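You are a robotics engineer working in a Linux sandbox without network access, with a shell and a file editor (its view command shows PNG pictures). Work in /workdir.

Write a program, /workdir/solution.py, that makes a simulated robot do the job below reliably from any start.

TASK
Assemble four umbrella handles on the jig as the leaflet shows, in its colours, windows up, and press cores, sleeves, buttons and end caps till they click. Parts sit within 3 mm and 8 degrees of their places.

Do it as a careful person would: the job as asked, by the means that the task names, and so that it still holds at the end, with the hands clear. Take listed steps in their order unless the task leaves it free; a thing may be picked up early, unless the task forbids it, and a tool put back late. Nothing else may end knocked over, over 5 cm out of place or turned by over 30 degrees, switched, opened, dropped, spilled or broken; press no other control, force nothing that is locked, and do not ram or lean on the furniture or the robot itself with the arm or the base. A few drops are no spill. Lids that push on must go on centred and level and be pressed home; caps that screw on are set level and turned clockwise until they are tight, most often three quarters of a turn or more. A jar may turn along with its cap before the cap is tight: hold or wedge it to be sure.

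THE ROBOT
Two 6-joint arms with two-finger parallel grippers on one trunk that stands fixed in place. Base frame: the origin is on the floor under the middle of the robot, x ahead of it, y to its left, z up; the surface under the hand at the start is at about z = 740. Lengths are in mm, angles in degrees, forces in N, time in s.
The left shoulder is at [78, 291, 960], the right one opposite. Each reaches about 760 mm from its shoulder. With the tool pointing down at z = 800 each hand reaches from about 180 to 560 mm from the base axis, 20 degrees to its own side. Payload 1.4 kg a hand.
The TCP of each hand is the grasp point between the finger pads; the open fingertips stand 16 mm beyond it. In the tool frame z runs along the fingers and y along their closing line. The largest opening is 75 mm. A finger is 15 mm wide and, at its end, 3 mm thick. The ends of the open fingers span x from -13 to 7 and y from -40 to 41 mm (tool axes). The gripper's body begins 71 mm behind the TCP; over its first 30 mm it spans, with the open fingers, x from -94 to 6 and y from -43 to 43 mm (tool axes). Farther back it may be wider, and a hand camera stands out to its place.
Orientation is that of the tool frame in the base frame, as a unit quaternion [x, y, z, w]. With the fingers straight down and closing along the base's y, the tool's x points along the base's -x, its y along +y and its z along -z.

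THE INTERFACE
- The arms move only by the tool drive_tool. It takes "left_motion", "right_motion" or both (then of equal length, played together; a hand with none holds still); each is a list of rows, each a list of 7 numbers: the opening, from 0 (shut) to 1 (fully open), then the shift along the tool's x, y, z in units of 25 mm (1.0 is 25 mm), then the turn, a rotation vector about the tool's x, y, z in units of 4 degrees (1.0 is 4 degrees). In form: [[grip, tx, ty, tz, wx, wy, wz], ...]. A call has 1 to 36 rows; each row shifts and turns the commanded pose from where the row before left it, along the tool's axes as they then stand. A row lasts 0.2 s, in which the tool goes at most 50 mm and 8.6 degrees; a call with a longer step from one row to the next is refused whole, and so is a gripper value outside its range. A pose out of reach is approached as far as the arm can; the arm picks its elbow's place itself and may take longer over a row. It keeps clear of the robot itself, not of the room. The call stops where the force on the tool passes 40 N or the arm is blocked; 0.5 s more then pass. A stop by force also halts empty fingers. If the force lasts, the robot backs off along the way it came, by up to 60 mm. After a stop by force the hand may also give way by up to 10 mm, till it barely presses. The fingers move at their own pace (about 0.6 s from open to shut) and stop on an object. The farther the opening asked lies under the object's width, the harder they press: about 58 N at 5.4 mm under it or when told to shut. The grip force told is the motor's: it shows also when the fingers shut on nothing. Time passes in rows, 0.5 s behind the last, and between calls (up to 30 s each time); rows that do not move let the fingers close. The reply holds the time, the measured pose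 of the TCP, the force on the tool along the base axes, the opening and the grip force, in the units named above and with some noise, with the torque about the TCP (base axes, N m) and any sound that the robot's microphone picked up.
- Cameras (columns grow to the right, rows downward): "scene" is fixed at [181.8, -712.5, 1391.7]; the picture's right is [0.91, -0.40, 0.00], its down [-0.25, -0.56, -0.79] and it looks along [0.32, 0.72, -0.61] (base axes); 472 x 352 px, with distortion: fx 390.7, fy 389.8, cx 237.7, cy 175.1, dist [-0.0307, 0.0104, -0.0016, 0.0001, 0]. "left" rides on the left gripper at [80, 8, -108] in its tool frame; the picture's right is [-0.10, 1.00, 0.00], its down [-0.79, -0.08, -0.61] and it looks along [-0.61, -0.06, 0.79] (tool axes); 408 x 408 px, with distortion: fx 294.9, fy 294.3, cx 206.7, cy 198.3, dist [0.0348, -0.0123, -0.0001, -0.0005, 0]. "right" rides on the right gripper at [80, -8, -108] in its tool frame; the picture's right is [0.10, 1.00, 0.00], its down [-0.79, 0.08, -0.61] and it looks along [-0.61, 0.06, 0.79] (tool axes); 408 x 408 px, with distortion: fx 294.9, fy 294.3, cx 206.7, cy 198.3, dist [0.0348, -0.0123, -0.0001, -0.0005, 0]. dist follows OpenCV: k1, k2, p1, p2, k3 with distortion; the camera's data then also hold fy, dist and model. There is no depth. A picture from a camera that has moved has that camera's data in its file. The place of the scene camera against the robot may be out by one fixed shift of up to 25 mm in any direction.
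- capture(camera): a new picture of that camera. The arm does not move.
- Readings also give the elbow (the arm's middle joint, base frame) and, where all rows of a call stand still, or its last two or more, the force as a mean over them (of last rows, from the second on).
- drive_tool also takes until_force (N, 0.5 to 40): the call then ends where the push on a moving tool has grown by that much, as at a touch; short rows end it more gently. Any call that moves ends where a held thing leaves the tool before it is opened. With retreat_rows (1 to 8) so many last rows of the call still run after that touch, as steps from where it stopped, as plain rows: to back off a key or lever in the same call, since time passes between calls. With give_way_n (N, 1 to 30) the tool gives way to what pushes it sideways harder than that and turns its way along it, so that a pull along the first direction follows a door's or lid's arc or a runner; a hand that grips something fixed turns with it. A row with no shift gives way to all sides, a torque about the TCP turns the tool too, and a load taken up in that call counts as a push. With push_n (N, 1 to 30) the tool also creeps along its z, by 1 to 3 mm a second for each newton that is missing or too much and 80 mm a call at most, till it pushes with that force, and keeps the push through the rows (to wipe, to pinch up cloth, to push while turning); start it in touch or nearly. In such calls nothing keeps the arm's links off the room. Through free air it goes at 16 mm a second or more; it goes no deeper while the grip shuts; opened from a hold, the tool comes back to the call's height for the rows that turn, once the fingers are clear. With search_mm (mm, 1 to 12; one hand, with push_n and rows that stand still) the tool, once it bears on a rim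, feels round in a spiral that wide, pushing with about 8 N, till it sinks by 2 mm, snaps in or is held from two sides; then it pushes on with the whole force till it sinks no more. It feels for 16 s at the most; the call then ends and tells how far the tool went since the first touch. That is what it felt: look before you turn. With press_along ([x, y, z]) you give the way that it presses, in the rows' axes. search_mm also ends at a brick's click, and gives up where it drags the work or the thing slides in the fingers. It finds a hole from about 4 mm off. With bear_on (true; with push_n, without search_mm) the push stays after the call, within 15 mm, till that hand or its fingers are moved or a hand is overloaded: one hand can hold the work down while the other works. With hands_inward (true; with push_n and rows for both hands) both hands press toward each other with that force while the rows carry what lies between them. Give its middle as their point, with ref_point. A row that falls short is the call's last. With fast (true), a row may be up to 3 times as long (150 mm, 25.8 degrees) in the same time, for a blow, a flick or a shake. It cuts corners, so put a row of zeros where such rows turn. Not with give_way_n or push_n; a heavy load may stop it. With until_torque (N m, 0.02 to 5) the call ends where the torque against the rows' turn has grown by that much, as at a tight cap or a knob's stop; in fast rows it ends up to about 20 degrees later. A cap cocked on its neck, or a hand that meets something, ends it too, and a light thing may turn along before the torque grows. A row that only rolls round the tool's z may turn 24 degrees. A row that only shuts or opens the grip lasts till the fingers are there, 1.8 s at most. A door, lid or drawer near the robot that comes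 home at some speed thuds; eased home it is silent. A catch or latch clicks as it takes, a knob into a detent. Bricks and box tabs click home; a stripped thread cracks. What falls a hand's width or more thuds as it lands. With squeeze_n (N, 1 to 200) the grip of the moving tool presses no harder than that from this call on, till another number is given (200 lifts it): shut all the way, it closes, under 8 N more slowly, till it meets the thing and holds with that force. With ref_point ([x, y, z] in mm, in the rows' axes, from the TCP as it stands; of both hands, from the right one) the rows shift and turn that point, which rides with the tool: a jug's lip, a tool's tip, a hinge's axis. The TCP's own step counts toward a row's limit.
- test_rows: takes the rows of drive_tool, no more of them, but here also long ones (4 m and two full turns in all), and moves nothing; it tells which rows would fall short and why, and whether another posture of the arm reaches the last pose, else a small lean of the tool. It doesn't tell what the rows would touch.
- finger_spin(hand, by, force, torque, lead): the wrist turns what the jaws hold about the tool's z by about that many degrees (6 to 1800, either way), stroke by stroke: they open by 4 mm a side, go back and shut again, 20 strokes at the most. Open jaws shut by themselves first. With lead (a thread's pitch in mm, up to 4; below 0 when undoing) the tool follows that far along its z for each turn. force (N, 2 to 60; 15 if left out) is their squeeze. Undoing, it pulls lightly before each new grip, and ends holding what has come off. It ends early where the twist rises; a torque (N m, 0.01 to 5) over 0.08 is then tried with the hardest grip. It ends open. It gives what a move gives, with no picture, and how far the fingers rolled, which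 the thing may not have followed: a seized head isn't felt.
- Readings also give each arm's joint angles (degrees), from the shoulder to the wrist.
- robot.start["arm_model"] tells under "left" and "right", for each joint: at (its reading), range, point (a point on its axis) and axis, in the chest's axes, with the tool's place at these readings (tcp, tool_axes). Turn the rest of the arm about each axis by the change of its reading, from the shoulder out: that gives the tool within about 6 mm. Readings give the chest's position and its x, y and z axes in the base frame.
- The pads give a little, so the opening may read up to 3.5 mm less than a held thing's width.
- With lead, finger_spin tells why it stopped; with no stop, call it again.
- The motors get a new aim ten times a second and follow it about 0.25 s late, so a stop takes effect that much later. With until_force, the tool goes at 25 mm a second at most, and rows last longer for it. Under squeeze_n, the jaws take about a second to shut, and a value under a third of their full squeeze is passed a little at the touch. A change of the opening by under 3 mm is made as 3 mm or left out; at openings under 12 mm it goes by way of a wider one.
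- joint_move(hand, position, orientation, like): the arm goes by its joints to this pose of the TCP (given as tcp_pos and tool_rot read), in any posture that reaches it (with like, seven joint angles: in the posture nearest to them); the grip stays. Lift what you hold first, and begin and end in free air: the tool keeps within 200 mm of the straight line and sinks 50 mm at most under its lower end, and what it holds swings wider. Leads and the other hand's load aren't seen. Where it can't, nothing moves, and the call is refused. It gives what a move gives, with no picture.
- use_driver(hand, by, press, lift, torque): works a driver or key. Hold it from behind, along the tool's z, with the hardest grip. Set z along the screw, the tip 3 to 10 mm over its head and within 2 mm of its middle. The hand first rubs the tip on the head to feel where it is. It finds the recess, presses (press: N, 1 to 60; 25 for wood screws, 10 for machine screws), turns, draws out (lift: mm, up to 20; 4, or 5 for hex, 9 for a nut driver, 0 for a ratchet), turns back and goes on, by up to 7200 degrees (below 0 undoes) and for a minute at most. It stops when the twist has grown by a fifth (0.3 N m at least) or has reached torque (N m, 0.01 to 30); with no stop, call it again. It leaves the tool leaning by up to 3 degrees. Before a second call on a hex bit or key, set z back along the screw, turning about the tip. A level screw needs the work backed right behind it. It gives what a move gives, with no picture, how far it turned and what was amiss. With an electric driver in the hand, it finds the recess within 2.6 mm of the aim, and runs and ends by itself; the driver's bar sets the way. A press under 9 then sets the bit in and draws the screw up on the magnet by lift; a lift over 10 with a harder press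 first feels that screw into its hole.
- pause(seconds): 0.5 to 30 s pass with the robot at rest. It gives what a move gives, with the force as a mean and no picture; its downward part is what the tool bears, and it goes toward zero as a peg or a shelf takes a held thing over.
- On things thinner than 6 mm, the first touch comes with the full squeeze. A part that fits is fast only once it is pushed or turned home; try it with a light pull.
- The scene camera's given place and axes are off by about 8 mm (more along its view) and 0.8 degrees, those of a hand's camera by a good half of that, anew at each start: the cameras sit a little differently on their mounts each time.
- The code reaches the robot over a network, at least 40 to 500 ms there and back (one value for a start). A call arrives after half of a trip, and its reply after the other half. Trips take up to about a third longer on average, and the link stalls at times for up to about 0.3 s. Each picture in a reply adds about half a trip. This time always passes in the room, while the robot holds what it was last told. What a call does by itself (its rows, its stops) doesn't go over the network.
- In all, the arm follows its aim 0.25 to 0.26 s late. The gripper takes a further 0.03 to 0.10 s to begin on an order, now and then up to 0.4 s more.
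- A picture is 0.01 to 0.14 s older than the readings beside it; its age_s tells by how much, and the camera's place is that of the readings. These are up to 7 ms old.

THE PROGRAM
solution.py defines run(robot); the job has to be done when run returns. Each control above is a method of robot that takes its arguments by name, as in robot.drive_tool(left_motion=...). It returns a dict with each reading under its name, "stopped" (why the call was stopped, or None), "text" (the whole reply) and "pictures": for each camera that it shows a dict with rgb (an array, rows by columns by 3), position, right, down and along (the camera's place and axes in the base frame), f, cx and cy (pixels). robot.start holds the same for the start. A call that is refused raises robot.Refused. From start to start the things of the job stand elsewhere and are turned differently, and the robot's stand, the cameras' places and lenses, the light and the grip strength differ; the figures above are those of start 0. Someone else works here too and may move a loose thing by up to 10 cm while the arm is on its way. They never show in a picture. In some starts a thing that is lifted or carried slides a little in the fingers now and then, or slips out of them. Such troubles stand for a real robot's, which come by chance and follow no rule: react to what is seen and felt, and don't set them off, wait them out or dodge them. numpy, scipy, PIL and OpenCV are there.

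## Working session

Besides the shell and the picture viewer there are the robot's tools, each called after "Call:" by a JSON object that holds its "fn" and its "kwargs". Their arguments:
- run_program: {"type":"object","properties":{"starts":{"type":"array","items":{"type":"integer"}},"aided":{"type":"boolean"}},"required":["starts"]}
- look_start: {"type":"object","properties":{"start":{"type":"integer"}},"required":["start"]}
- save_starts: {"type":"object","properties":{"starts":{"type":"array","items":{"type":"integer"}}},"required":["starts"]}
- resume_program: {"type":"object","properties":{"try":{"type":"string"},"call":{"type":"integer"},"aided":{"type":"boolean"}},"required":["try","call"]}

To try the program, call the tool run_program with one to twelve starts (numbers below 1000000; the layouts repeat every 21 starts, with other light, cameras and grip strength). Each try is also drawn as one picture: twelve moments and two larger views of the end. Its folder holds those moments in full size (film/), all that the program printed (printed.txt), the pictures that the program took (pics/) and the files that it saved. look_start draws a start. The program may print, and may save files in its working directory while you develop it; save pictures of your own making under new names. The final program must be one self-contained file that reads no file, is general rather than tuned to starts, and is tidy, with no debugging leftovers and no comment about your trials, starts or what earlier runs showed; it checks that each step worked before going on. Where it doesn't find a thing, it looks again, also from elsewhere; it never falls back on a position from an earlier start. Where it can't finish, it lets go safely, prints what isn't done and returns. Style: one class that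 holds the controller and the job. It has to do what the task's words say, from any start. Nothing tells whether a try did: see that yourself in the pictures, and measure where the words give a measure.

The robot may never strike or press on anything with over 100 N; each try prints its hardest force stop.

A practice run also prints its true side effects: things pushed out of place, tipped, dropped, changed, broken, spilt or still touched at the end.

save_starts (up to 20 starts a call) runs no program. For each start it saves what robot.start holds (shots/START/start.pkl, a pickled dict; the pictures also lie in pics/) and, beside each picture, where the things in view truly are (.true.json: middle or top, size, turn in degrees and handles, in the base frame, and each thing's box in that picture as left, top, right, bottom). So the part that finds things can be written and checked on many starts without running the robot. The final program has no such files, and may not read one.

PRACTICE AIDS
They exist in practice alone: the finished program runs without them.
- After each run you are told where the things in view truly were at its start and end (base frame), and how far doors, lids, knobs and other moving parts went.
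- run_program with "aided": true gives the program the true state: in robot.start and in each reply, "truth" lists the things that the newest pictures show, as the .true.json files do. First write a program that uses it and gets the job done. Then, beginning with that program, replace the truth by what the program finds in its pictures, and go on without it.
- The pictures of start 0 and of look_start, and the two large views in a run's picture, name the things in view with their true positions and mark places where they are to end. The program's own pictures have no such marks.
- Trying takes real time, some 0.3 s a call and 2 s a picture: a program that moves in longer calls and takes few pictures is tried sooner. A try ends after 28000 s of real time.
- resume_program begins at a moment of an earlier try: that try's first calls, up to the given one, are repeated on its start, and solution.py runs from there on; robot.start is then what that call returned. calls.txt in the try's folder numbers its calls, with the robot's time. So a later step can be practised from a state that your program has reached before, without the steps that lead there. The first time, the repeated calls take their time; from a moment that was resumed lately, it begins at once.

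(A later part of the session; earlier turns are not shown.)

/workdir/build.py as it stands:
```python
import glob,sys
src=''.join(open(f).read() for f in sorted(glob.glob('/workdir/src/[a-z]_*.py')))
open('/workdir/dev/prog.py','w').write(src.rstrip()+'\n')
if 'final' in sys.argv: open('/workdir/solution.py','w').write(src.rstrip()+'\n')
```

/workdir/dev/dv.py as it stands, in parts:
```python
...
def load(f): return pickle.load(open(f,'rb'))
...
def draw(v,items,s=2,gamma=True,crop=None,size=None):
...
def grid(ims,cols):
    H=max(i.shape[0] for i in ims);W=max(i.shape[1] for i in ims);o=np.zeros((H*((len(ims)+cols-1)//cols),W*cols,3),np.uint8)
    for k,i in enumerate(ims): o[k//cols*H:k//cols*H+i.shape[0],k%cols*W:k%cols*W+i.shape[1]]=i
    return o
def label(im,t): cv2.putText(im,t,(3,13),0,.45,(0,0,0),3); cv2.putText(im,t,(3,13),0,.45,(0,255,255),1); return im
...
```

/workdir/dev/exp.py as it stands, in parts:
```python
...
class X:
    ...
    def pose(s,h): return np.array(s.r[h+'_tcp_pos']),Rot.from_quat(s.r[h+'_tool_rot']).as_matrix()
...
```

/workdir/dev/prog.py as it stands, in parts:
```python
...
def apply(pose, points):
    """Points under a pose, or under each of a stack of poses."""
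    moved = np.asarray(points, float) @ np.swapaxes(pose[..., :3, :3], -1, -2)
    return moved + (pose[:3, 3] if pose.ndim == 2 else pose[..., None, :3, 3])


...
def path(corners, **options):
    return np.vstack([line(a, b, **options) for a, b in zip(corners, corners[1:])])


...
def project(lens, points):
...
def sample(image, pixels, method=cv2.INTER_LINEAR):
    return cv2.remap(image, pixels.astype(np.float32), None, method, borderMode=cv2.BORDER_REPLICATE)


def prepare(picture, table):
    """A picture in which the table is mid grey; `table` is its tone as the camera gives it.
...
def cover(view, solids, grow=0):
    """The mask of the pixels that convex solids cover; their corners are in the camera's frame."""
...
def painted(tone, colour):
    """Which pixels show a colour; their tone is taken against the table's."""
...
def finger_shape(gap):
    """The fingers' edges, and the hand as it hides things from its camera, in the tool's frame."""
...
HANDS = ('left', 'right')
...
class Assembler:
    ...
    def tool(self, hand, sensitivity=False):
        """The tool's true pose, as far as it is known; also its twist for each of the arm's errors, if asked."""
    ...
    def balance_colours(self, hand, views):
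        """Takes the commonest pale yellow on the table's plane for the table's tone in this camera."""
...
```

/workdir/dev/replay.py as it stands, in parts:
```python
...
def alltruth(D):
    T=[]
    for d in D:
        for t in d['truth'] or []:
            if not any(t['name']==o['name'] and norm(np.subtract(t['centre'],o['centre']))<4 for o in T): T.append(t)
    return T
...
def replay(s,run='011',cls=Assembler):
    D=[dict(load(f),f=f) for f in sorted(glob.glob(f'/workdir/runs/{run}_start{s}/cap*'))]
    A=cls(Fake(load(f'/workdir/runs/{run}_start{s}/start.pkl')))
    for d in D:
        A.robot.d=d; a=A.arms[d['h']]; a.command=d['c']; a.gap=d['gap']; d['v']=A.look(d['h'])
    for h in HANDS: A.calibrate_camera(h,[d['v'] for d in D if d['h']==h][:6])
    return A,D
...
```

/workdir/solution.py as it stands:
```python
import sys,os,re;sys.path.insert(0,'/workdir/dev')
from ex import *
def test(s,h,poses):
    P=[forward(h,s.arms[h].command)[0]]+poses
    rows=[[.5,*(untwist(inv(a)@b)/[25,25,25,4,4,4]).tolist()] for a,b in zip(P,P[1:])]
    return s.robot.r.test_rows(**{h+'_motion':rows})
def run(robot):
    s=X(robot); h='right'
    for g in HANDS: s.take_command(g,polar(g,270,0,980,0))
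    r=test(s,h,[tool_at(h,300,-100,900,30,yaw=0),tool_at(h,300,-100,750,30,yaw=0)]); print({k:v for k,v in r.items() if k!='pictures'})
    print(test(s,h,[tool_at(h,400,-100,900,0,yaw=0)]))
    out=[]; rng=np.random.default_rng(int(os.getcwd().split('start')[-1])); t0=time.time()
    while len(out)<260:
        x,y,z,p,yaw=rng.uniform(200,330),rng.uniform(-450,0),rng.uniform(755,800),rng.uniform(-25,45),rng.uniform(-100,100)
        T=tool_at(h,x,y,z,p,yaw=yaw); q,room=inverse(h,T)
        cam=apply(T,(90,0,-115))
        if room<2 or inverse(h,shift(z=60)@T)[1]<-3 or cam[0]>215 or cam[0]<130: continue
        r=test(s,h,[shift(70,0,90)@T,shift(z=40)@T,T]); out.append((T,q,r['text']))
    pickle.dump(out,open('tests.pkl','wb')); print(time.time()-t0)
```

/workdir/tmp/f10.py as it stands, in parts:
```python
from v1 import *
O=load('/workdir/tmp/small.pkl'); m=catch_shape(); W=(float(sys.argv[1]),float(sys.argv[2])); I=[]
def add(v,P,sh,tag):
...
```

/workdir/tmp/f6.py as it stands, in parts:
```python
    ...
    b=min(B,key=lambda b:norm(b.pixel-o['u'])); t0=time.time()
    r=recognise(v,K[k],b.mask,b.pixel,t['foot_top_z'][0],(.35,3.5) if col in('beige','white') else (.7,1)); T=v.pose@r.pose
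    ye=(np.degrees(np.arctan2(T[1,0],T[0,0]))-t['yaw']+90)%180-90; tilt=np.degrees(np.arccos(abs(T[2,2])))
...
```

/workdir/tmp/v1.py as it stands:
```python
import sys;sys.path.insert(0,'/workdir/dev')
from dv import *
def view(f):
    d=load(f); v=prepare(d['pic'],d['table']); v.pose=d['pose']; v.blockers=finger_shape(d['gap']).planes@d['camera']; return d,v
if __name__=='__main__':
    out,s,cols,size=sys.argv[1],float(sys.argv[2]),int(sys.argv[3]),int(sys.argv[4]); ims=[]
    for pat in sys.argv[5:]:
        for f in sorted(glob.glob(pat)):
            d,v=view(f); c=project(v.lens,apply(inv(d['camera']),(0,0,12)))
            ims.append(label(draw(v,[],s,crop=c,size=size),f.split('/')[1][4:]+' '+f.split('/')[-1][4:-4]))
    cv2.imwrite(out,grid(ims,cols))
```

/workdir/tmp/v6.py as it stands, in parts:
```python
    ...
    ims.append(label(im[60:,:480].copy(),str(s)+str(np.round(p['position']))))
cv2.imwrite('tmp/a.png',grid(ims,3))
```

```bash
cd /workdir && cat > tmp/b1.py <<'E'
from v1 import *
from scipy.optimize import differential_evolution as de
O=load('runs/019_start3/tests.pkl')+load('runs/019_start6/tests.pkl')
T=np.array([o[0] for o in O]); bad=np.array(['body' in o[2] for o in O]); print(bad.mean())
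def gaps(p,T):
    X,Z,cx,cz,hx,hy,hz,R=p
    d=np.array([.79,0,.61]); a=np.array([.61,0,-.79])
    P=apply(T,[np.array([cx,-8,cz])+i*hx*d+j*hy*np.array([0,1,0])+k*hz*a for i in(-1,0,1) for j in(-1,1) for k in(-1,0,1)])
    g1=np.maximum(P[...,0]-X,P[...,2]-Z).min(1); g2=(np.hypot(P[...,0]-60,P[...,1]+300)-R).min(1); return g1,g2
def cost(p):
    g=np.minimum(*gaps(p,T)); return np.log1p(np.exp(np.where(bad,g,-g)/1.5)).sum()+((p[2]-88)/20)**2+((p[3]+118)/20)**2
r=de(cost,[(140,200),(820,880),(60,120),(-150,-90),(5,40),(5,40),(5,40),(40,110)],seed=1,maxiter=150,popsize=12,tol=1e-4); print(r.x,r.fun)
g1,g2=gaps(r.x,T); g=np.minimum(g1,g2)
for i in np.flatnonzero(bad!=(g<0)): print(bad[i],'%.1f %.1f'%(g1[i],g2[i]),apply(T[i],(80,-8,-108)),O[i][1])
print('by shoulder',(bad&(g2<g1)).sum())
d=load(glob.glob('runs/016_start3/cap_003*')[0]); tool=d['pose']@inv(d['camera']); print(tool[:3,3],gaps(r.x,(tool@np.diag([1,-1,1,1.]))[None]),d['thing'][:3,3])
E
python tmp/b1.py
```

```text
0.3230769230769231
[164.5  853.83  60.   -90.     5.    40.    38.61  67.73] 412.23073693520814
True 18.6 74.1 [ 220.84 -218.96  873.04] [ 48.76   9.47 142.19  16.28  81.54 -34.56]
True 4.7 42.4 [ 209.62 -307.58  819.04] [ 26.82   1.08 164.68  -0.78  65.2  -57.38]
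True 11.7 57.8 [ 160.15 -178.19  862.9 ] [ 37.41   5.44 146.74   7.41 100.49  26.07]
False -0.0 177.5 [149.36 -27.8  888.91] [ 47.16  27.73 123.53  30.75  84.27  70.62]
True 9.8 20.9 [ 164.42 -308.29  861.53] [  7.58   1.77 154.5    7.33  87.75  -7.58]
True 4.6 91.6 [ 201.02 -189.84  889.26] [ 52.78  38.98 119.48  44.95  96.54 -14.74]
False -2.3 54.6 [ 173.58 -184.02  873.96] [  9.06  16.56 147.42  19.38  85.72  51.84]
False -0.0 45.5 [ 189.44 -354.01  861.56] [-37.4   17.07 141.88  15.89  92.03  21.4 ]
True 8.9 31.9 [ 189.01 -244.69  923.87] [-22.05   9.07 149.7   32.76  76.39  49.08]
True 11.3 32.7 [ 197.46 -286.31  894.21] [ 36.36   9.83 144.95  26.19  90.57 -30.54]
True 4.5 41.8 [ 205.32 -337.55  871.2 ] [ 23.48  -6.7  158.91  19.46  77.09 -56.76]
False -2.4 87.3 [ 201.82 -161.36  818.64] [ 24.23   8.63 152.    13.23 123.4   78.96]
False -18.6 93.9 [ 165.64 -473.74  794.57] [-44.56  13.9  155.33 -15.34  56.6  -48.32]
False -11.9 87.5 [ 192.77 -143.34  829.11] [ 32.68   5.67 149.24  25.91 128.82  91.3 ]
True 3.3 16.0 [ 182.76 -322.32  882.94] [ 26.26  -4.48 155.6   19.89  83.   -37.63]
True 1.3 69.5 [ 182.44 -413.87  832.93] [-30.64   6.06 153.87 -10.93  77.61 -19.65]
False -2.5 176.3 [164.81 -45.05 872.75] [ 54.74  42.29 101.99  40.84  86.83  31.75]
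True 10.5 107.5 [ 217.57 -161.58  924.77] [ 63.79  26.96 121.15  45.29  98.54 -31.93]
True 11.5 48.8 [ 216.97 -325.7   805.7 ] [ 11.96  -0.55 165.37   5.99  50.75 -75.65]
True 2.8 58.1 [ 167.21 -427.96  849.49] [-21.42   8.95 151.2    9.13  79.37 -44.3 ]
True 10.6 44.7 [ 211.69 -315.18  926.48] [ 37.61  11.88 147.44  34.82 104.47 -44.75]
True 6.7 44.1 [ 213.2  -353.09  884.07] [ 28.31   3.1  160.55  18.49  94.46 -64.31]
True 19.6 118.9 [ 221.34 -157.21  874.07] [ 57.31  31.45 120.48  31.8   91.63 -23.62]
False -0.7 12.0 [ 160.61 -365.98  888.8 ] [  6.87   2.86 153.46  22.81  89.38 -35.29]
True 6.2 44.3 [ 210.84 -376.28  829.31] [ -2.44  -5.7  162.54  24.45  55.97 -92.3 ]
True 4.2 139.6 [ 192.75 -119.52  913.  ] [ 62.16  30.35 111.13  43.64  91.02 -11.26]
True 2.4 23.0 [ 176.56 -359.97  878.7 ] [ 13.72  -3.2  157.48  19.45  83.77 -44.61]
False -6.2 122.6 [172.67 -87.88 902.79] [ 29.04  16.5  143.25  22.7   76.54  79.59]
False -0.9 52.7 [ 144.36 -182.33  885.27] [ 39.98  21.1  134.9   28.46  88.4   19.74]
False -0.1 40.8 [ 160.17 -377.03  907.1 ] [-48.14  13.07 137.48  32.11  89.33  14.14]
True 11.8 38.0 [ 201.   -329.12  928.97] [ 24.48  19.61 140.06  40.86 103.74 -32.39]
False -12.3 19.7 [ 143.4  -354.23  861.15] [-21.63  12.17 149.84  13.11  89.52  -5.65]
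True 9.6 130.6 [ 207.11 -135.84  907.55] [ 60.54  33.08 112.18  45.17  93.25 -17.11]
True 6.0 143.8 [ 211.81 -117.22  847.34] [ 59.54  23.05 128.23   7.91  82.96 -17.87]
False -0.8 92.6 [ 179.02 -175.63  868.18] [ 51.36  12.67 138.49  11.21  88.73  -3.99]
False -2.2 35.1 [ 199.19 -329.11  833.56] [ 10.23   0.21 160.32  -5.2   72.73 -32.86]
False -10.2 107.4 [ 141.02 -100.77  862.57] [ 40.05  16.82 140.76  19.36  96.12  63.31]
False -9.6 82.1 [ 138.21 -123.96  881.52] [ 34.05   4.92 147.8   23.84  98.55  67.99]
True 4.0 172.4 [183.23 -47.72 851.57] [ 46.34  23.26 125.9   22.56 108.9   65.81]
True 1.5 41.8 [ 180.32 -288.85  848.61] [  2.29   7.23 152.1    2.08  92.66   7.87]
False -4.2 62.5 [ 143.45 -150.34  865.1 ] [ 34.65   5.69 147.98  15.81 103.33  51.17]
False -0.1 40.5 [ 205.87 -275.49  839.19] [ 29.16  -4.59 160.87  -4.52  68.83 -33.92]
False -10.8 94.7 [ 194.89 -173.22  799.05] [ 50.88  18.29 151.88 -24.94  81.5  -12.01]
False -9.4 15.6 [ 173.34 -257.42  895.92] [-14.36  24.72 142.98  31.02  77.9   31.74]
True 1.6 53.2 [ 184.74 -419.41  870.29] [ -9.08  -9.49 159.32  25.73  72.01 -75.88]
True 2.1 153.3 [161.8  -59.43 850.12] [ 48.58  18.64 132.19  20.76 111.52  68.03]
False -5.3 75.7 [ 151.4  -133.39  884.36] [ 28.72   0.65 149.79  26.01 101.17  72.26]
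True 7.0 45.6 [ 211.72 -343.55  827.94] [ 11.71  -6.08 164.47  13.48  58.56 -74.68]
False -30.8 124.7 [ 162.42 -508.14  798.39] [-48.65  16.04 148.32   4.61  52.75 -72.14]
False -2.3 6.0 [ 166.38 -337.53  871.07] [ 15.72   5.22 154.41  15.85  87.46 -29.26]
False -13.9 205.3 [145.57  14.91 881.85] [ 52.06  26.77 124.61  28.62  87.82  90.02]
False -0.7 107.6 [ 177.11 -486.25  862.24] [-29.01   8.65 148.    19.66  78.05 -72.69]
False -7.6 56.2 [ 197.98 -389.51  820.79] [-13.91  -5.28 162.76  11.04  49.38 -72.67]
False -5.1 70.4 [ 200.33 -211.69  808.15] [ 42.78  11.9  157.04 -23.23  78.16 -16.74]
True 5.3 76.4 [ 208.45 -440.37  909.74] [ -5.6  -10.87 160.69  30.05  92.01 -93.67]
True 3.6 20.4 [ 159.65 -350.62  850.77] [-10.58   3.87 155.55   3.05  85.79 -13.07]
False -11.5 81.2 [ 147.81 -467.98  848.66] [-35.45   6.44 151.08  11.48  72.9  -56.5 ]
False -14.4 134.2 [ 189.75 -528.58  833.73] [ -45.1    12.98  141.     33.33   57.85 -103.55]
True 8.4 31.2 [ 198.76 -317.08  879.86] [ 29.62  -2.41 154.95  19.59  82.3  -44.12]
False -4.2 25.0 [ 172.23 -337.97  866.81] [-32.93   6.82 149.29  12.43  94.06  19.26]
True 6.0 135.6 [ 206.71 -130.07  882.46] [ 60.69  36.91 112.03  40.33  92.7  -16.1 ]
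True 13.0 155.0 [ 215.4  -114.81  891.85] [ 61.35  47.25 100.76  54.92  96.77 -15.57]
True 0.0 31.0 [ 181.54 -365.59  849.03] [ -5.15  -4.1  159.05   1.63  73.98 -32.49]
False -10.3 22.9 [ 147.39 -353.84  876.1 ] [-36.85  -0.39 152.15  13.11  92.51   9.19]
True 10.9 59.6 [ 216.56 -389.75  808.84] [ -4.43   5.69 162.01  10.33  59.46 -86.13]
False -9.4 117.5 [ 191.   -114.49  810.2 ] [ 41.66  13.65 144.91  16.32 132.    82.36]
True 8.8 70.6 [ 187.24 -411.66  827.9 ] [-27.89   9.89 152.02  -9.69  78.27 -21.1 ]
False -15.3 67.3 [ 186.63 -420.05  810.53] [-18.28   7.13 160.39  -0.54  62.24 -63.59]
False -9.8 79.3 [ 133.88 -118.51  886.37] [ 35.83   0.52 149.2   27.25 101.38  75.01]
False -2.9 21.6 [ 170.22 -230.4   867.23] [ -0.97  -1.04 155.85  15.09 100.62  45.99]
True 1.2 50.8 [ 189.04 -319.7   836.32] [-11.38  10.4  151.96  -3.16  93.05   7.96]
True 0.5 90.7 [ 189.1  -178.27  875.36] [ 54.38  24.7  128.7   26.6   90.   -12.21]
True 0.7 50.5 [ 191.8  -194.05  876.2 ] [ -3.46   5.57 156.84  17.78  89.5   69.33]
False -3.9 11.8 [ 139.95 -213.68  871.88] [ 15.84  15.22 148.39  19.26  88.19  32.25]
True 6.0 132.2 [190.77 -92.07 923.09] [ 24.15   8.93 156.2   10.28  66.29 101.28]
False -0.6 36.9 [ 204.4  -320.36  833.49] [ 20.77   5.28 158.52   0.18  75.42 -41.23]
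True 4.1 117.3 [ 157.48 -126.65  911.76] [ 55.91  25.84 117.66  39.89  89.34  10.98]
False -3.7 5.9 [ 146.25 -363.22  870.51] [ -7.14   9.93 151.3   16.76  89.21 -21.46]
True 0.3 134.2 [172.33 -69.42 911.65] [ 32.98  10.01 145.4   24.22  80.28  92.14]
False -28.8 8.8 [ 149.55 -351.85  862.88] [-45.86   0.35 155.21   8.63  95.81  19.69]
False -4.6 114.0 [ 173.64 -493.93  871.55] [-26.96  19.   144.    18.96  94.56 -66.74]
True 10.8 58.5 [ 215.35 -408.32  853.72] [ -1.14  -3.06 162.47  20.8   75.42 -90.87]
False -7.5 41.9 [ 191.87 -226.2   803.1 ] [ 10.54   9.05 161.07 -13.63 116.48  45.71]
False -1.4 35.3 [ 195.07 -348.55  845.62] [ 15.29   1.53 159.92   7.2   76.84 -48.6 ]
by shoulder 2
[ 301.06 -106.54  797.23] (array([11.03]), array([138.88])) [ 305.29 -103.66  770.75]
```

```bash
cd /workdir && cat > tmp/b2.py <<'E'
from v1 import *
from scipy.optimize import differential_evolution as de
O=load('runs/019_start3/tests.pkl')+load('runs/019_start6/tests.pkl')
T=np.array([o[0] for o in O]); bad=np.array(['body' in o[2] for o in O])
def box(P,X,Z,Y=420,Z0=780):
    d=np.stack([P[...,0]-X,np.abs(P[...,1])-Y,np.maximum(P[...,2]-Z,Z0-P[...,2])],-1); return norm(np.maximum(d,0),axis=-1)+np.minimum(d.max(-1),0)
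def gaps(p,T):
    X,Z,Y=165,838,p[0]; S=np.reshape(p[1:],(-1,4)); P=apply(T,S[:,:3])
    return box(P,X,Z,Y)-S[:,3]
def cost(p):
    g=gaps(p,T).min(1); return np.log1p(np.exp(np.where(bad,g,-g)/2)).sum()
for n in (1,2,3):
    r=de(cost,[(380,470)]+[(-120,140),(-120,120),(-260,0),(5,70)]*n,seed=1,maxiter=250,popsize=10,tol=1e-4); g=gaps(r.x,T); print(r.x,r.fun,(bad!=(g.min(1)<0)).sum(),np.bincount(g[bad].argmin(1)))
E
python tmp/b2.py
```

```text
[ 415.4    11.51   -3.22 -107.76   70.  ] 321.54613258687544 72 [168]
[ 410.43  -30.71    0.03  -53.34   70.     77.26   -7.64 -109.39   26.5 ] 40.10175341040504 14 [73 95]
[ 411.43   43.69  -10.29  -42.54    5.     77.54   -7.92 -109.24   26.21  -32.41    0.6   -53.09   70.  ] 34.883883692214994 13 [ 2 96 70]
```

```bash
cd /workdir && cat >> tmp/b2.py <<'E'
E
sed -i 's/^for n in (1,2,3):/for n in ():/' tmp/b2.py && cat >> tmp/b2.py <<'E'
def g2(p):
    X,Z,Y,rc,x,z,r,Z0,R=p; P=apply(T,[(80,-8,-108),(x,0,z)])
    return np.c_[box(P,X,Z,Y,Z0)-[rc,r],np.hypot(P[:,0,0]-60,P[:,0,1]+300)-R]
r=de(lambda p:np.log1p(np.exp(np.where(bad,1,-1)*g2(p).min(1)/1.5)).sum(),[(150,185),(820,860),(380,460),(15,50),(-70,0),(-90,-20),(50,110),(700,810),(40,130)],seed=1,maxiter=300,popsize=12,tol=1e-5)
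g=g2(r.x); w=bad!=(g.min(1)<0); print(r.x,r.fun,w.sum(),np.bincount(g[bad].argmin(1)),g.min(1)[w])
E
python tmp/b2.py
```

```text
[161.34 833.9  410.48  28.76 -37.56 -52.61  76.78 743.17  86.74] 25.93609919548245 11 [97 69  2] [ 0.24  0.59 -1.4  -1.51 -0.09 -0.08  1.5  -2.4  -1.73  0.46 -2.99]
```

```bash
cd /workdir && cat dev/replay.py | head -40; ls runs/011_start4 | head -50 | tr '\n' ' '; python - <<'E'
import sys;sys.path.insert(0,'/workdir/dev')
from dv import *
E=load('/workdir/dev/est011.pkl'); print(type(E),list(E)[:9] if isinstance(E,dict) else len(E)); e=E[4]; print(type(e), list(e) if isinstance(e,dict) else [type(x) for x in e])
E
```

```text
import sys;sys.path.insert(0,'/workdir/dev')
from dv import *
JP={2:(520,120),4:(520,20),9:(470,70),12:(520,20),15:(520,120),17:(520,20),19:(520,120),7:(470,70),0:(520,70)}
def alltruth(D):
    T=[]
    for d in D:
        for t in d['truth'] or []:
            if not any(t['name']==o['name'] and norm(np.subtract(t['centre'],o['centre']))<4 for o in T): T.append(t)
    return T
class Fake:
    def __init__(s,start): s.start=start
    def capture(s,camera): return dict(pictures={camera:s.d['pic']})
def replay(s,run='011',cls=Assembler):
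    D=[dict(load(f),f=f) for f in sorted(glob.glob(f'/workdir/runs/{run}_start{s}/cap*'))]
    A=cls(Fake(load(f'/workdir/runs/{run}_start{s}/start.pkl')))
    for d in D:
        A.robot.d=d; a=A.arms[d['h']]; a.command=d['c']; a.gap=d['gap']; d['v']=A.look(d['h'])
    for h in HANDS: A.calibrate_camera(h,[d['v'] for d in D if d['h']==h][:6])
    return A,D
if __name__=='__main__':
  out={}
  for s in (2,4,7,9,12,15,17,19):
    A,D=replay(s); Q=[]
    for h in HANDS:
        Dh=[d for d in D if d['h']==h]; v=Dh[5]['v'] if h=='left' else [d for d in Dh if 'jig' in d['f']][1]['v']
        A.note_joints(h,v.joints); A.place_view(v); G,H=A.expect_jig(v)
        st=[inv(v.pose)@shift(*JP[s],PEG_HEIGHT)@twist([dx,dy,dz,0,0,a]) for dx in(-15,15) for dy in(-15,15) for dz in(-8,8) for a in(-4,0,4)]
        r=max((fit(v,A.jig_shape,G,H@A.doubt@H.T*2,reach=25,widths=(5,4,3,2,1.4,1),start=T) for T in st),key=lambda r:r.quality*r.support**.3); A.learn(v,r); Q.append(r.quality)
        for d in Dh:
            A.note_joints(h,d['v'].joints); A.place_view(d['v']); A.last=None; ok=A.sight_jig(d['v'])
            if A.last: Q.append(A.last.quality)
        A.note_joints(h,v.joints+50)
    print(s,untwist(A.jig),' '.join('%.2f'%q for q in Q))
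    for d in D: A.place_view(d['v'])
    out[s]=(A.errors,A.doubt,{h:A.arms[h].camera for h in HANDS})
  pickle.dump(out,open('/workdir/dev/est011.pkl','wb'))
calls.txt cap_000_survey.pkl cap_001_survey.pkl cap_002_survey.pkl cap_003_survey.pkl cap_004_survey.pkl cap_005_survey.pkl cap_006_survey.pkl cap_007_survey.pkl cap_008_survey.pkl cap_009_survey.pkl cap_010_survey.pkl cap_011_survey.pkl cap_012_survey.pkl cap_013_survey.pkl cap_014_survey.pkl cap_015_survey.pkl cap_016_survey.pkl cap_017_survey.pkl cap_018_survey.pkl cap_019_survey.pkl cap_020_jig.pkl cap_021_jig.pkl cap_022_jig.pkl cap_023_jig.pkl cap_024_jig.pkl cap_025_jig.pkl cap_026_jig.pkl cap_027_jig.pkl cap_028_jig.pkl cap_029_jig.pkl cap_030_jig.pkl cap_031_jig.pkl cap_032_far.pkl cap_033_near.pkl cap_034_far.pkl cap_035_near.pkl cap_036_far.pkl cap_037_near.pkl cap_038_far.pkl cap_039_near.pkl cap_040_far.pkl cap_041_near.pkl cap_042_far.pkl cap_043_near.pkl cap_044_far.pkl cap_045_near.pkl cap_046_far.pkl cap_047_near.pkl film <class 'dict'> [2, 4, 7, 9, 12, 15, 17, 19]
<class 'tuple'> [<class 'numpy.ndarray'>, <class 'numpy.ndarray'>, <class 'dict'>]
```

```bash
cd /workdir && python build.py && cat > tmp/m3.py <<'E'
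from v1 import *
from replay import *
E=load('dev/est011.pkl'); ims=[]
X,Y=np.meshgrid(np.arange(780,170,-2.),np.arange(680,-620,-2.),indexing='ij'); G=np.stack([X,Y,0*X+745],-1)
for s in (4,17):
    A,D=replay(s); A.errors,A.doubt,cams=E[s]; V=[d['v'] for d in D if 'survey' in d['f']]
    for h in HANDS: A.arms[h].camera=cams[h]; A.balance_colours(h,[v for v in V if v.hand==h])
    out=np.zeros(X.shape+(3,)); best=np.zeros(X.shape)
    for v in V:
        P=apply(inv(v.pose),G); u=project(v.lens,P); hand=cover(v,[apply(inv(A.arms[v.hand].camera),q) for q in finger_shape(v.gap).solids],3)
        ok=(P[...,2]>50)&(u>0).all(-1)&(u<407).all(-1)&(sample(hand.astype(np.uint8),u,0)==0)&(norm(P[...,:2],axis=-1)<1.1*P[...,2])
        w=ok*(v.pose[2,3]-745)/norm(P,axis=-1)**2; m=w>best; best[m]=w[m]; out[m]=sample(v.rgb,u)[m]
    ims.append(np.clip(out[...,::-1]*1.15,0,255).astype(np.uint8))
cv2.imwrite('tmp/a.png',cv2.resize(grid(ims,1),None,fx=1.9,fy=1.9))
E
python tmp/m3.py
```

```text
Traceback (most recent call last):
  File "/workdir/tmp/m3.py", line 7, in <module>
    for h in HANDS: A.arms[h].camera=cams[h]; A.balance_colours(h,[v for v in V if v.hand==h])
                                              ~~~~~~~~~~~~~~~~~^^^^^^^^^^^^^^^^^^^^^^^^^^^^^^^
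  File "/workdir/dev/prog.py", line 722, in balance_colours
    self.place_view(view)
    ~~~~~~~~~~~~~~~^^^^^^
  File "/workdir/dev/prog.py", line 685, in place_view
    view.pose = tool @ arm.camera
                ~~~~~^~~~~~~~~~~~
ValueError: matmul: Input operand 1 has a mismatch in its core dimension 0, with gufunc signature (n?,k),(k,m?)->(n?,m?) (size 3 is different from 4)
```

View /workdir/tmp/a.png

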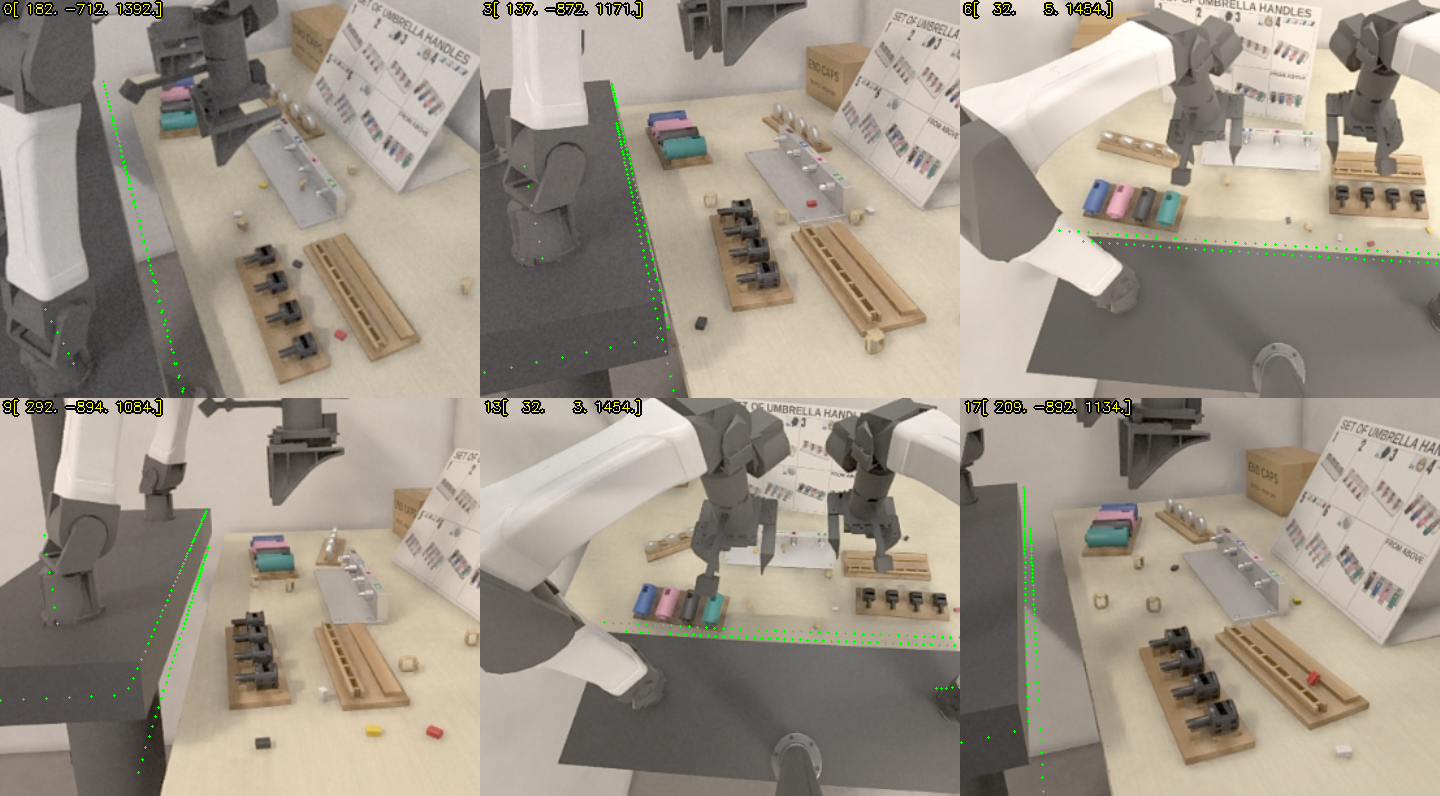

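```bash
cd /workdir && sed -i 's/A.arms\[h\].camera=cams\[h\]; //' tmp/m3.py && python tmp/m3.py && echo ok
```

```text
ok
```

View /workdir/tmp/a.png

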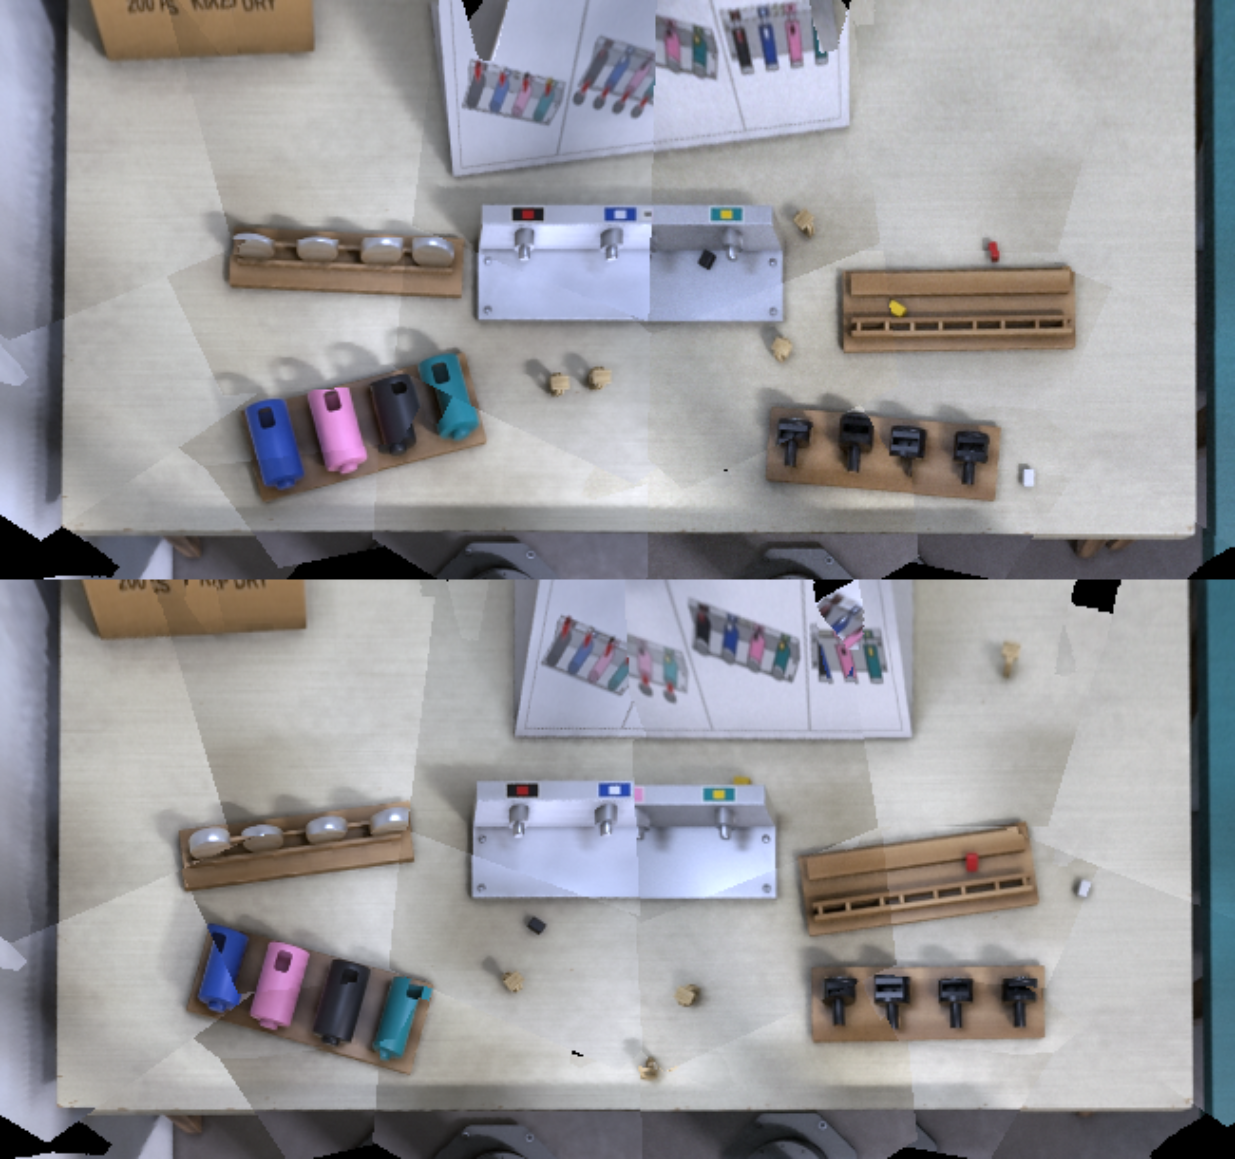

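```bash
cd /workdir && cat > tmp/v7.py <<'E'
from v1 import *
from replay import *
ims=[]
for f in ['016_start0/cap_048','016_start0/cap_054','016_start6/cap_047']:
    f=glob.glob('runs/'+f+'*')[0]; d,v=view(f); tool=d['pose']@inv(d['camera']); P=d['thing'] if 'thing' in d else tool@d['grip']
    ims.append(draw(v,[],5,crop=project(v.lens,apply(inv(v.pose),P[:3,3])),size=300))
O=load('tmp/small.pkl'); O=[o for o in O if 'button' in o['t']['name'] and o['t']['foot_top_z'][0]>749 and o['z']<200]
for o in O[:6:2]:
    v=prepare(o['pic'],o['table']); ims.append(label(draw(v,[],2.2,crop=o['u'],size=300),'%d %s'%(o['s'],o['t']['tilt'])))
E=load('dev/est011.pkl')
for s in (4,12,17):
    A,D=replay(s); A.errors,A.doubt,_=E[s]; V=[d['v'] for d in D if 'survey' in d['f'] and d['h']=='left']; A.balance_colours('left',V)
    c=np.mean([t['centre'] for t in alltruth(D) if t['name']=='end cap'],0); v=min(V,key=lambda v:norm(project(v.lens,apply(inv(v.pose),c))-(204,110)))
    u=project(v.lens,apply(inv(v.pose),c)); im=v.rgb[...,::-1].clip(0,255).astype(np.uint8); m=np.dstack([painted(v.tone,'white'),0*painted(v.tone,'white'),painted(v.tone,'wood')]).astype(np.uint8)*255
    for i in (im,m): ims.append(cv2.getRectSubPix(i,(300,170),tuple(map(float,u)))[::-1,::-1])
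cv2.imwrite('tmp/a.png',np.vstack([grid(ims[:6],6),grid(ims[6:],6)]))
E
python tmp/v7.py && echo ok
```

```text
numpy/_core/fromnumeric.py:3860: RuntimeWarning: Mean of empty slice.
  return _methods._mean(a, axis=axis, dtype=dtype,
numpy/_core/_methods.py:144: RuntimeWarning: invalid value encountered in scalar divide
  ret = ret.dtype.type(ret / rcount)
Traceback (most recent call last):
  File "/workdir/tmp/v7.py", line 13, in <module>
    c=np.mean([t['centre'] for t in alltruth(D) if t['name']=='end cap'],0); v=min(V,key=lambda v:norm(project(v.lens,apply(inv(v.pose),c))-(204,110)))
                                                                               ~~~^^^^^^^^^^^^^^^^^^^^^^^^^^^^^^^^^^^^^^^^^^^^^^^^^^^^^^^^^^^^^^^^^^^^^
  File "/workdir/tmp/v7.py", line 13, in <lambda>
    c=np.mean([t['centre'] for t in alltruth(D) if t['name']=='end cap'],0); v=min(V,key=lambda v:norm(project(v.lens,apply(inv(v.pose),c))-(204,110)))
                                                                                                                      ~~~~~^^^^^^^^^^^^^^^
  File "/workdir/dev/prog.py", line 45, in apply
    moved = np.asarray(points, float) @ np.swapaxes(pose[..., :3, :3], -1, -2)
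            ~~~~~~~~~~~~~~~~~~~~~~~~~~^~~~~~~~~~~~~~~~~~~~~~~~~~~~~~~~~~~~~~~~
ValueError: matmul: Input operand 0 does not have enough dimensions (has 0, gufunc core with signature (n?,k),(k,m?)->(n?,m?) requires 1)
```

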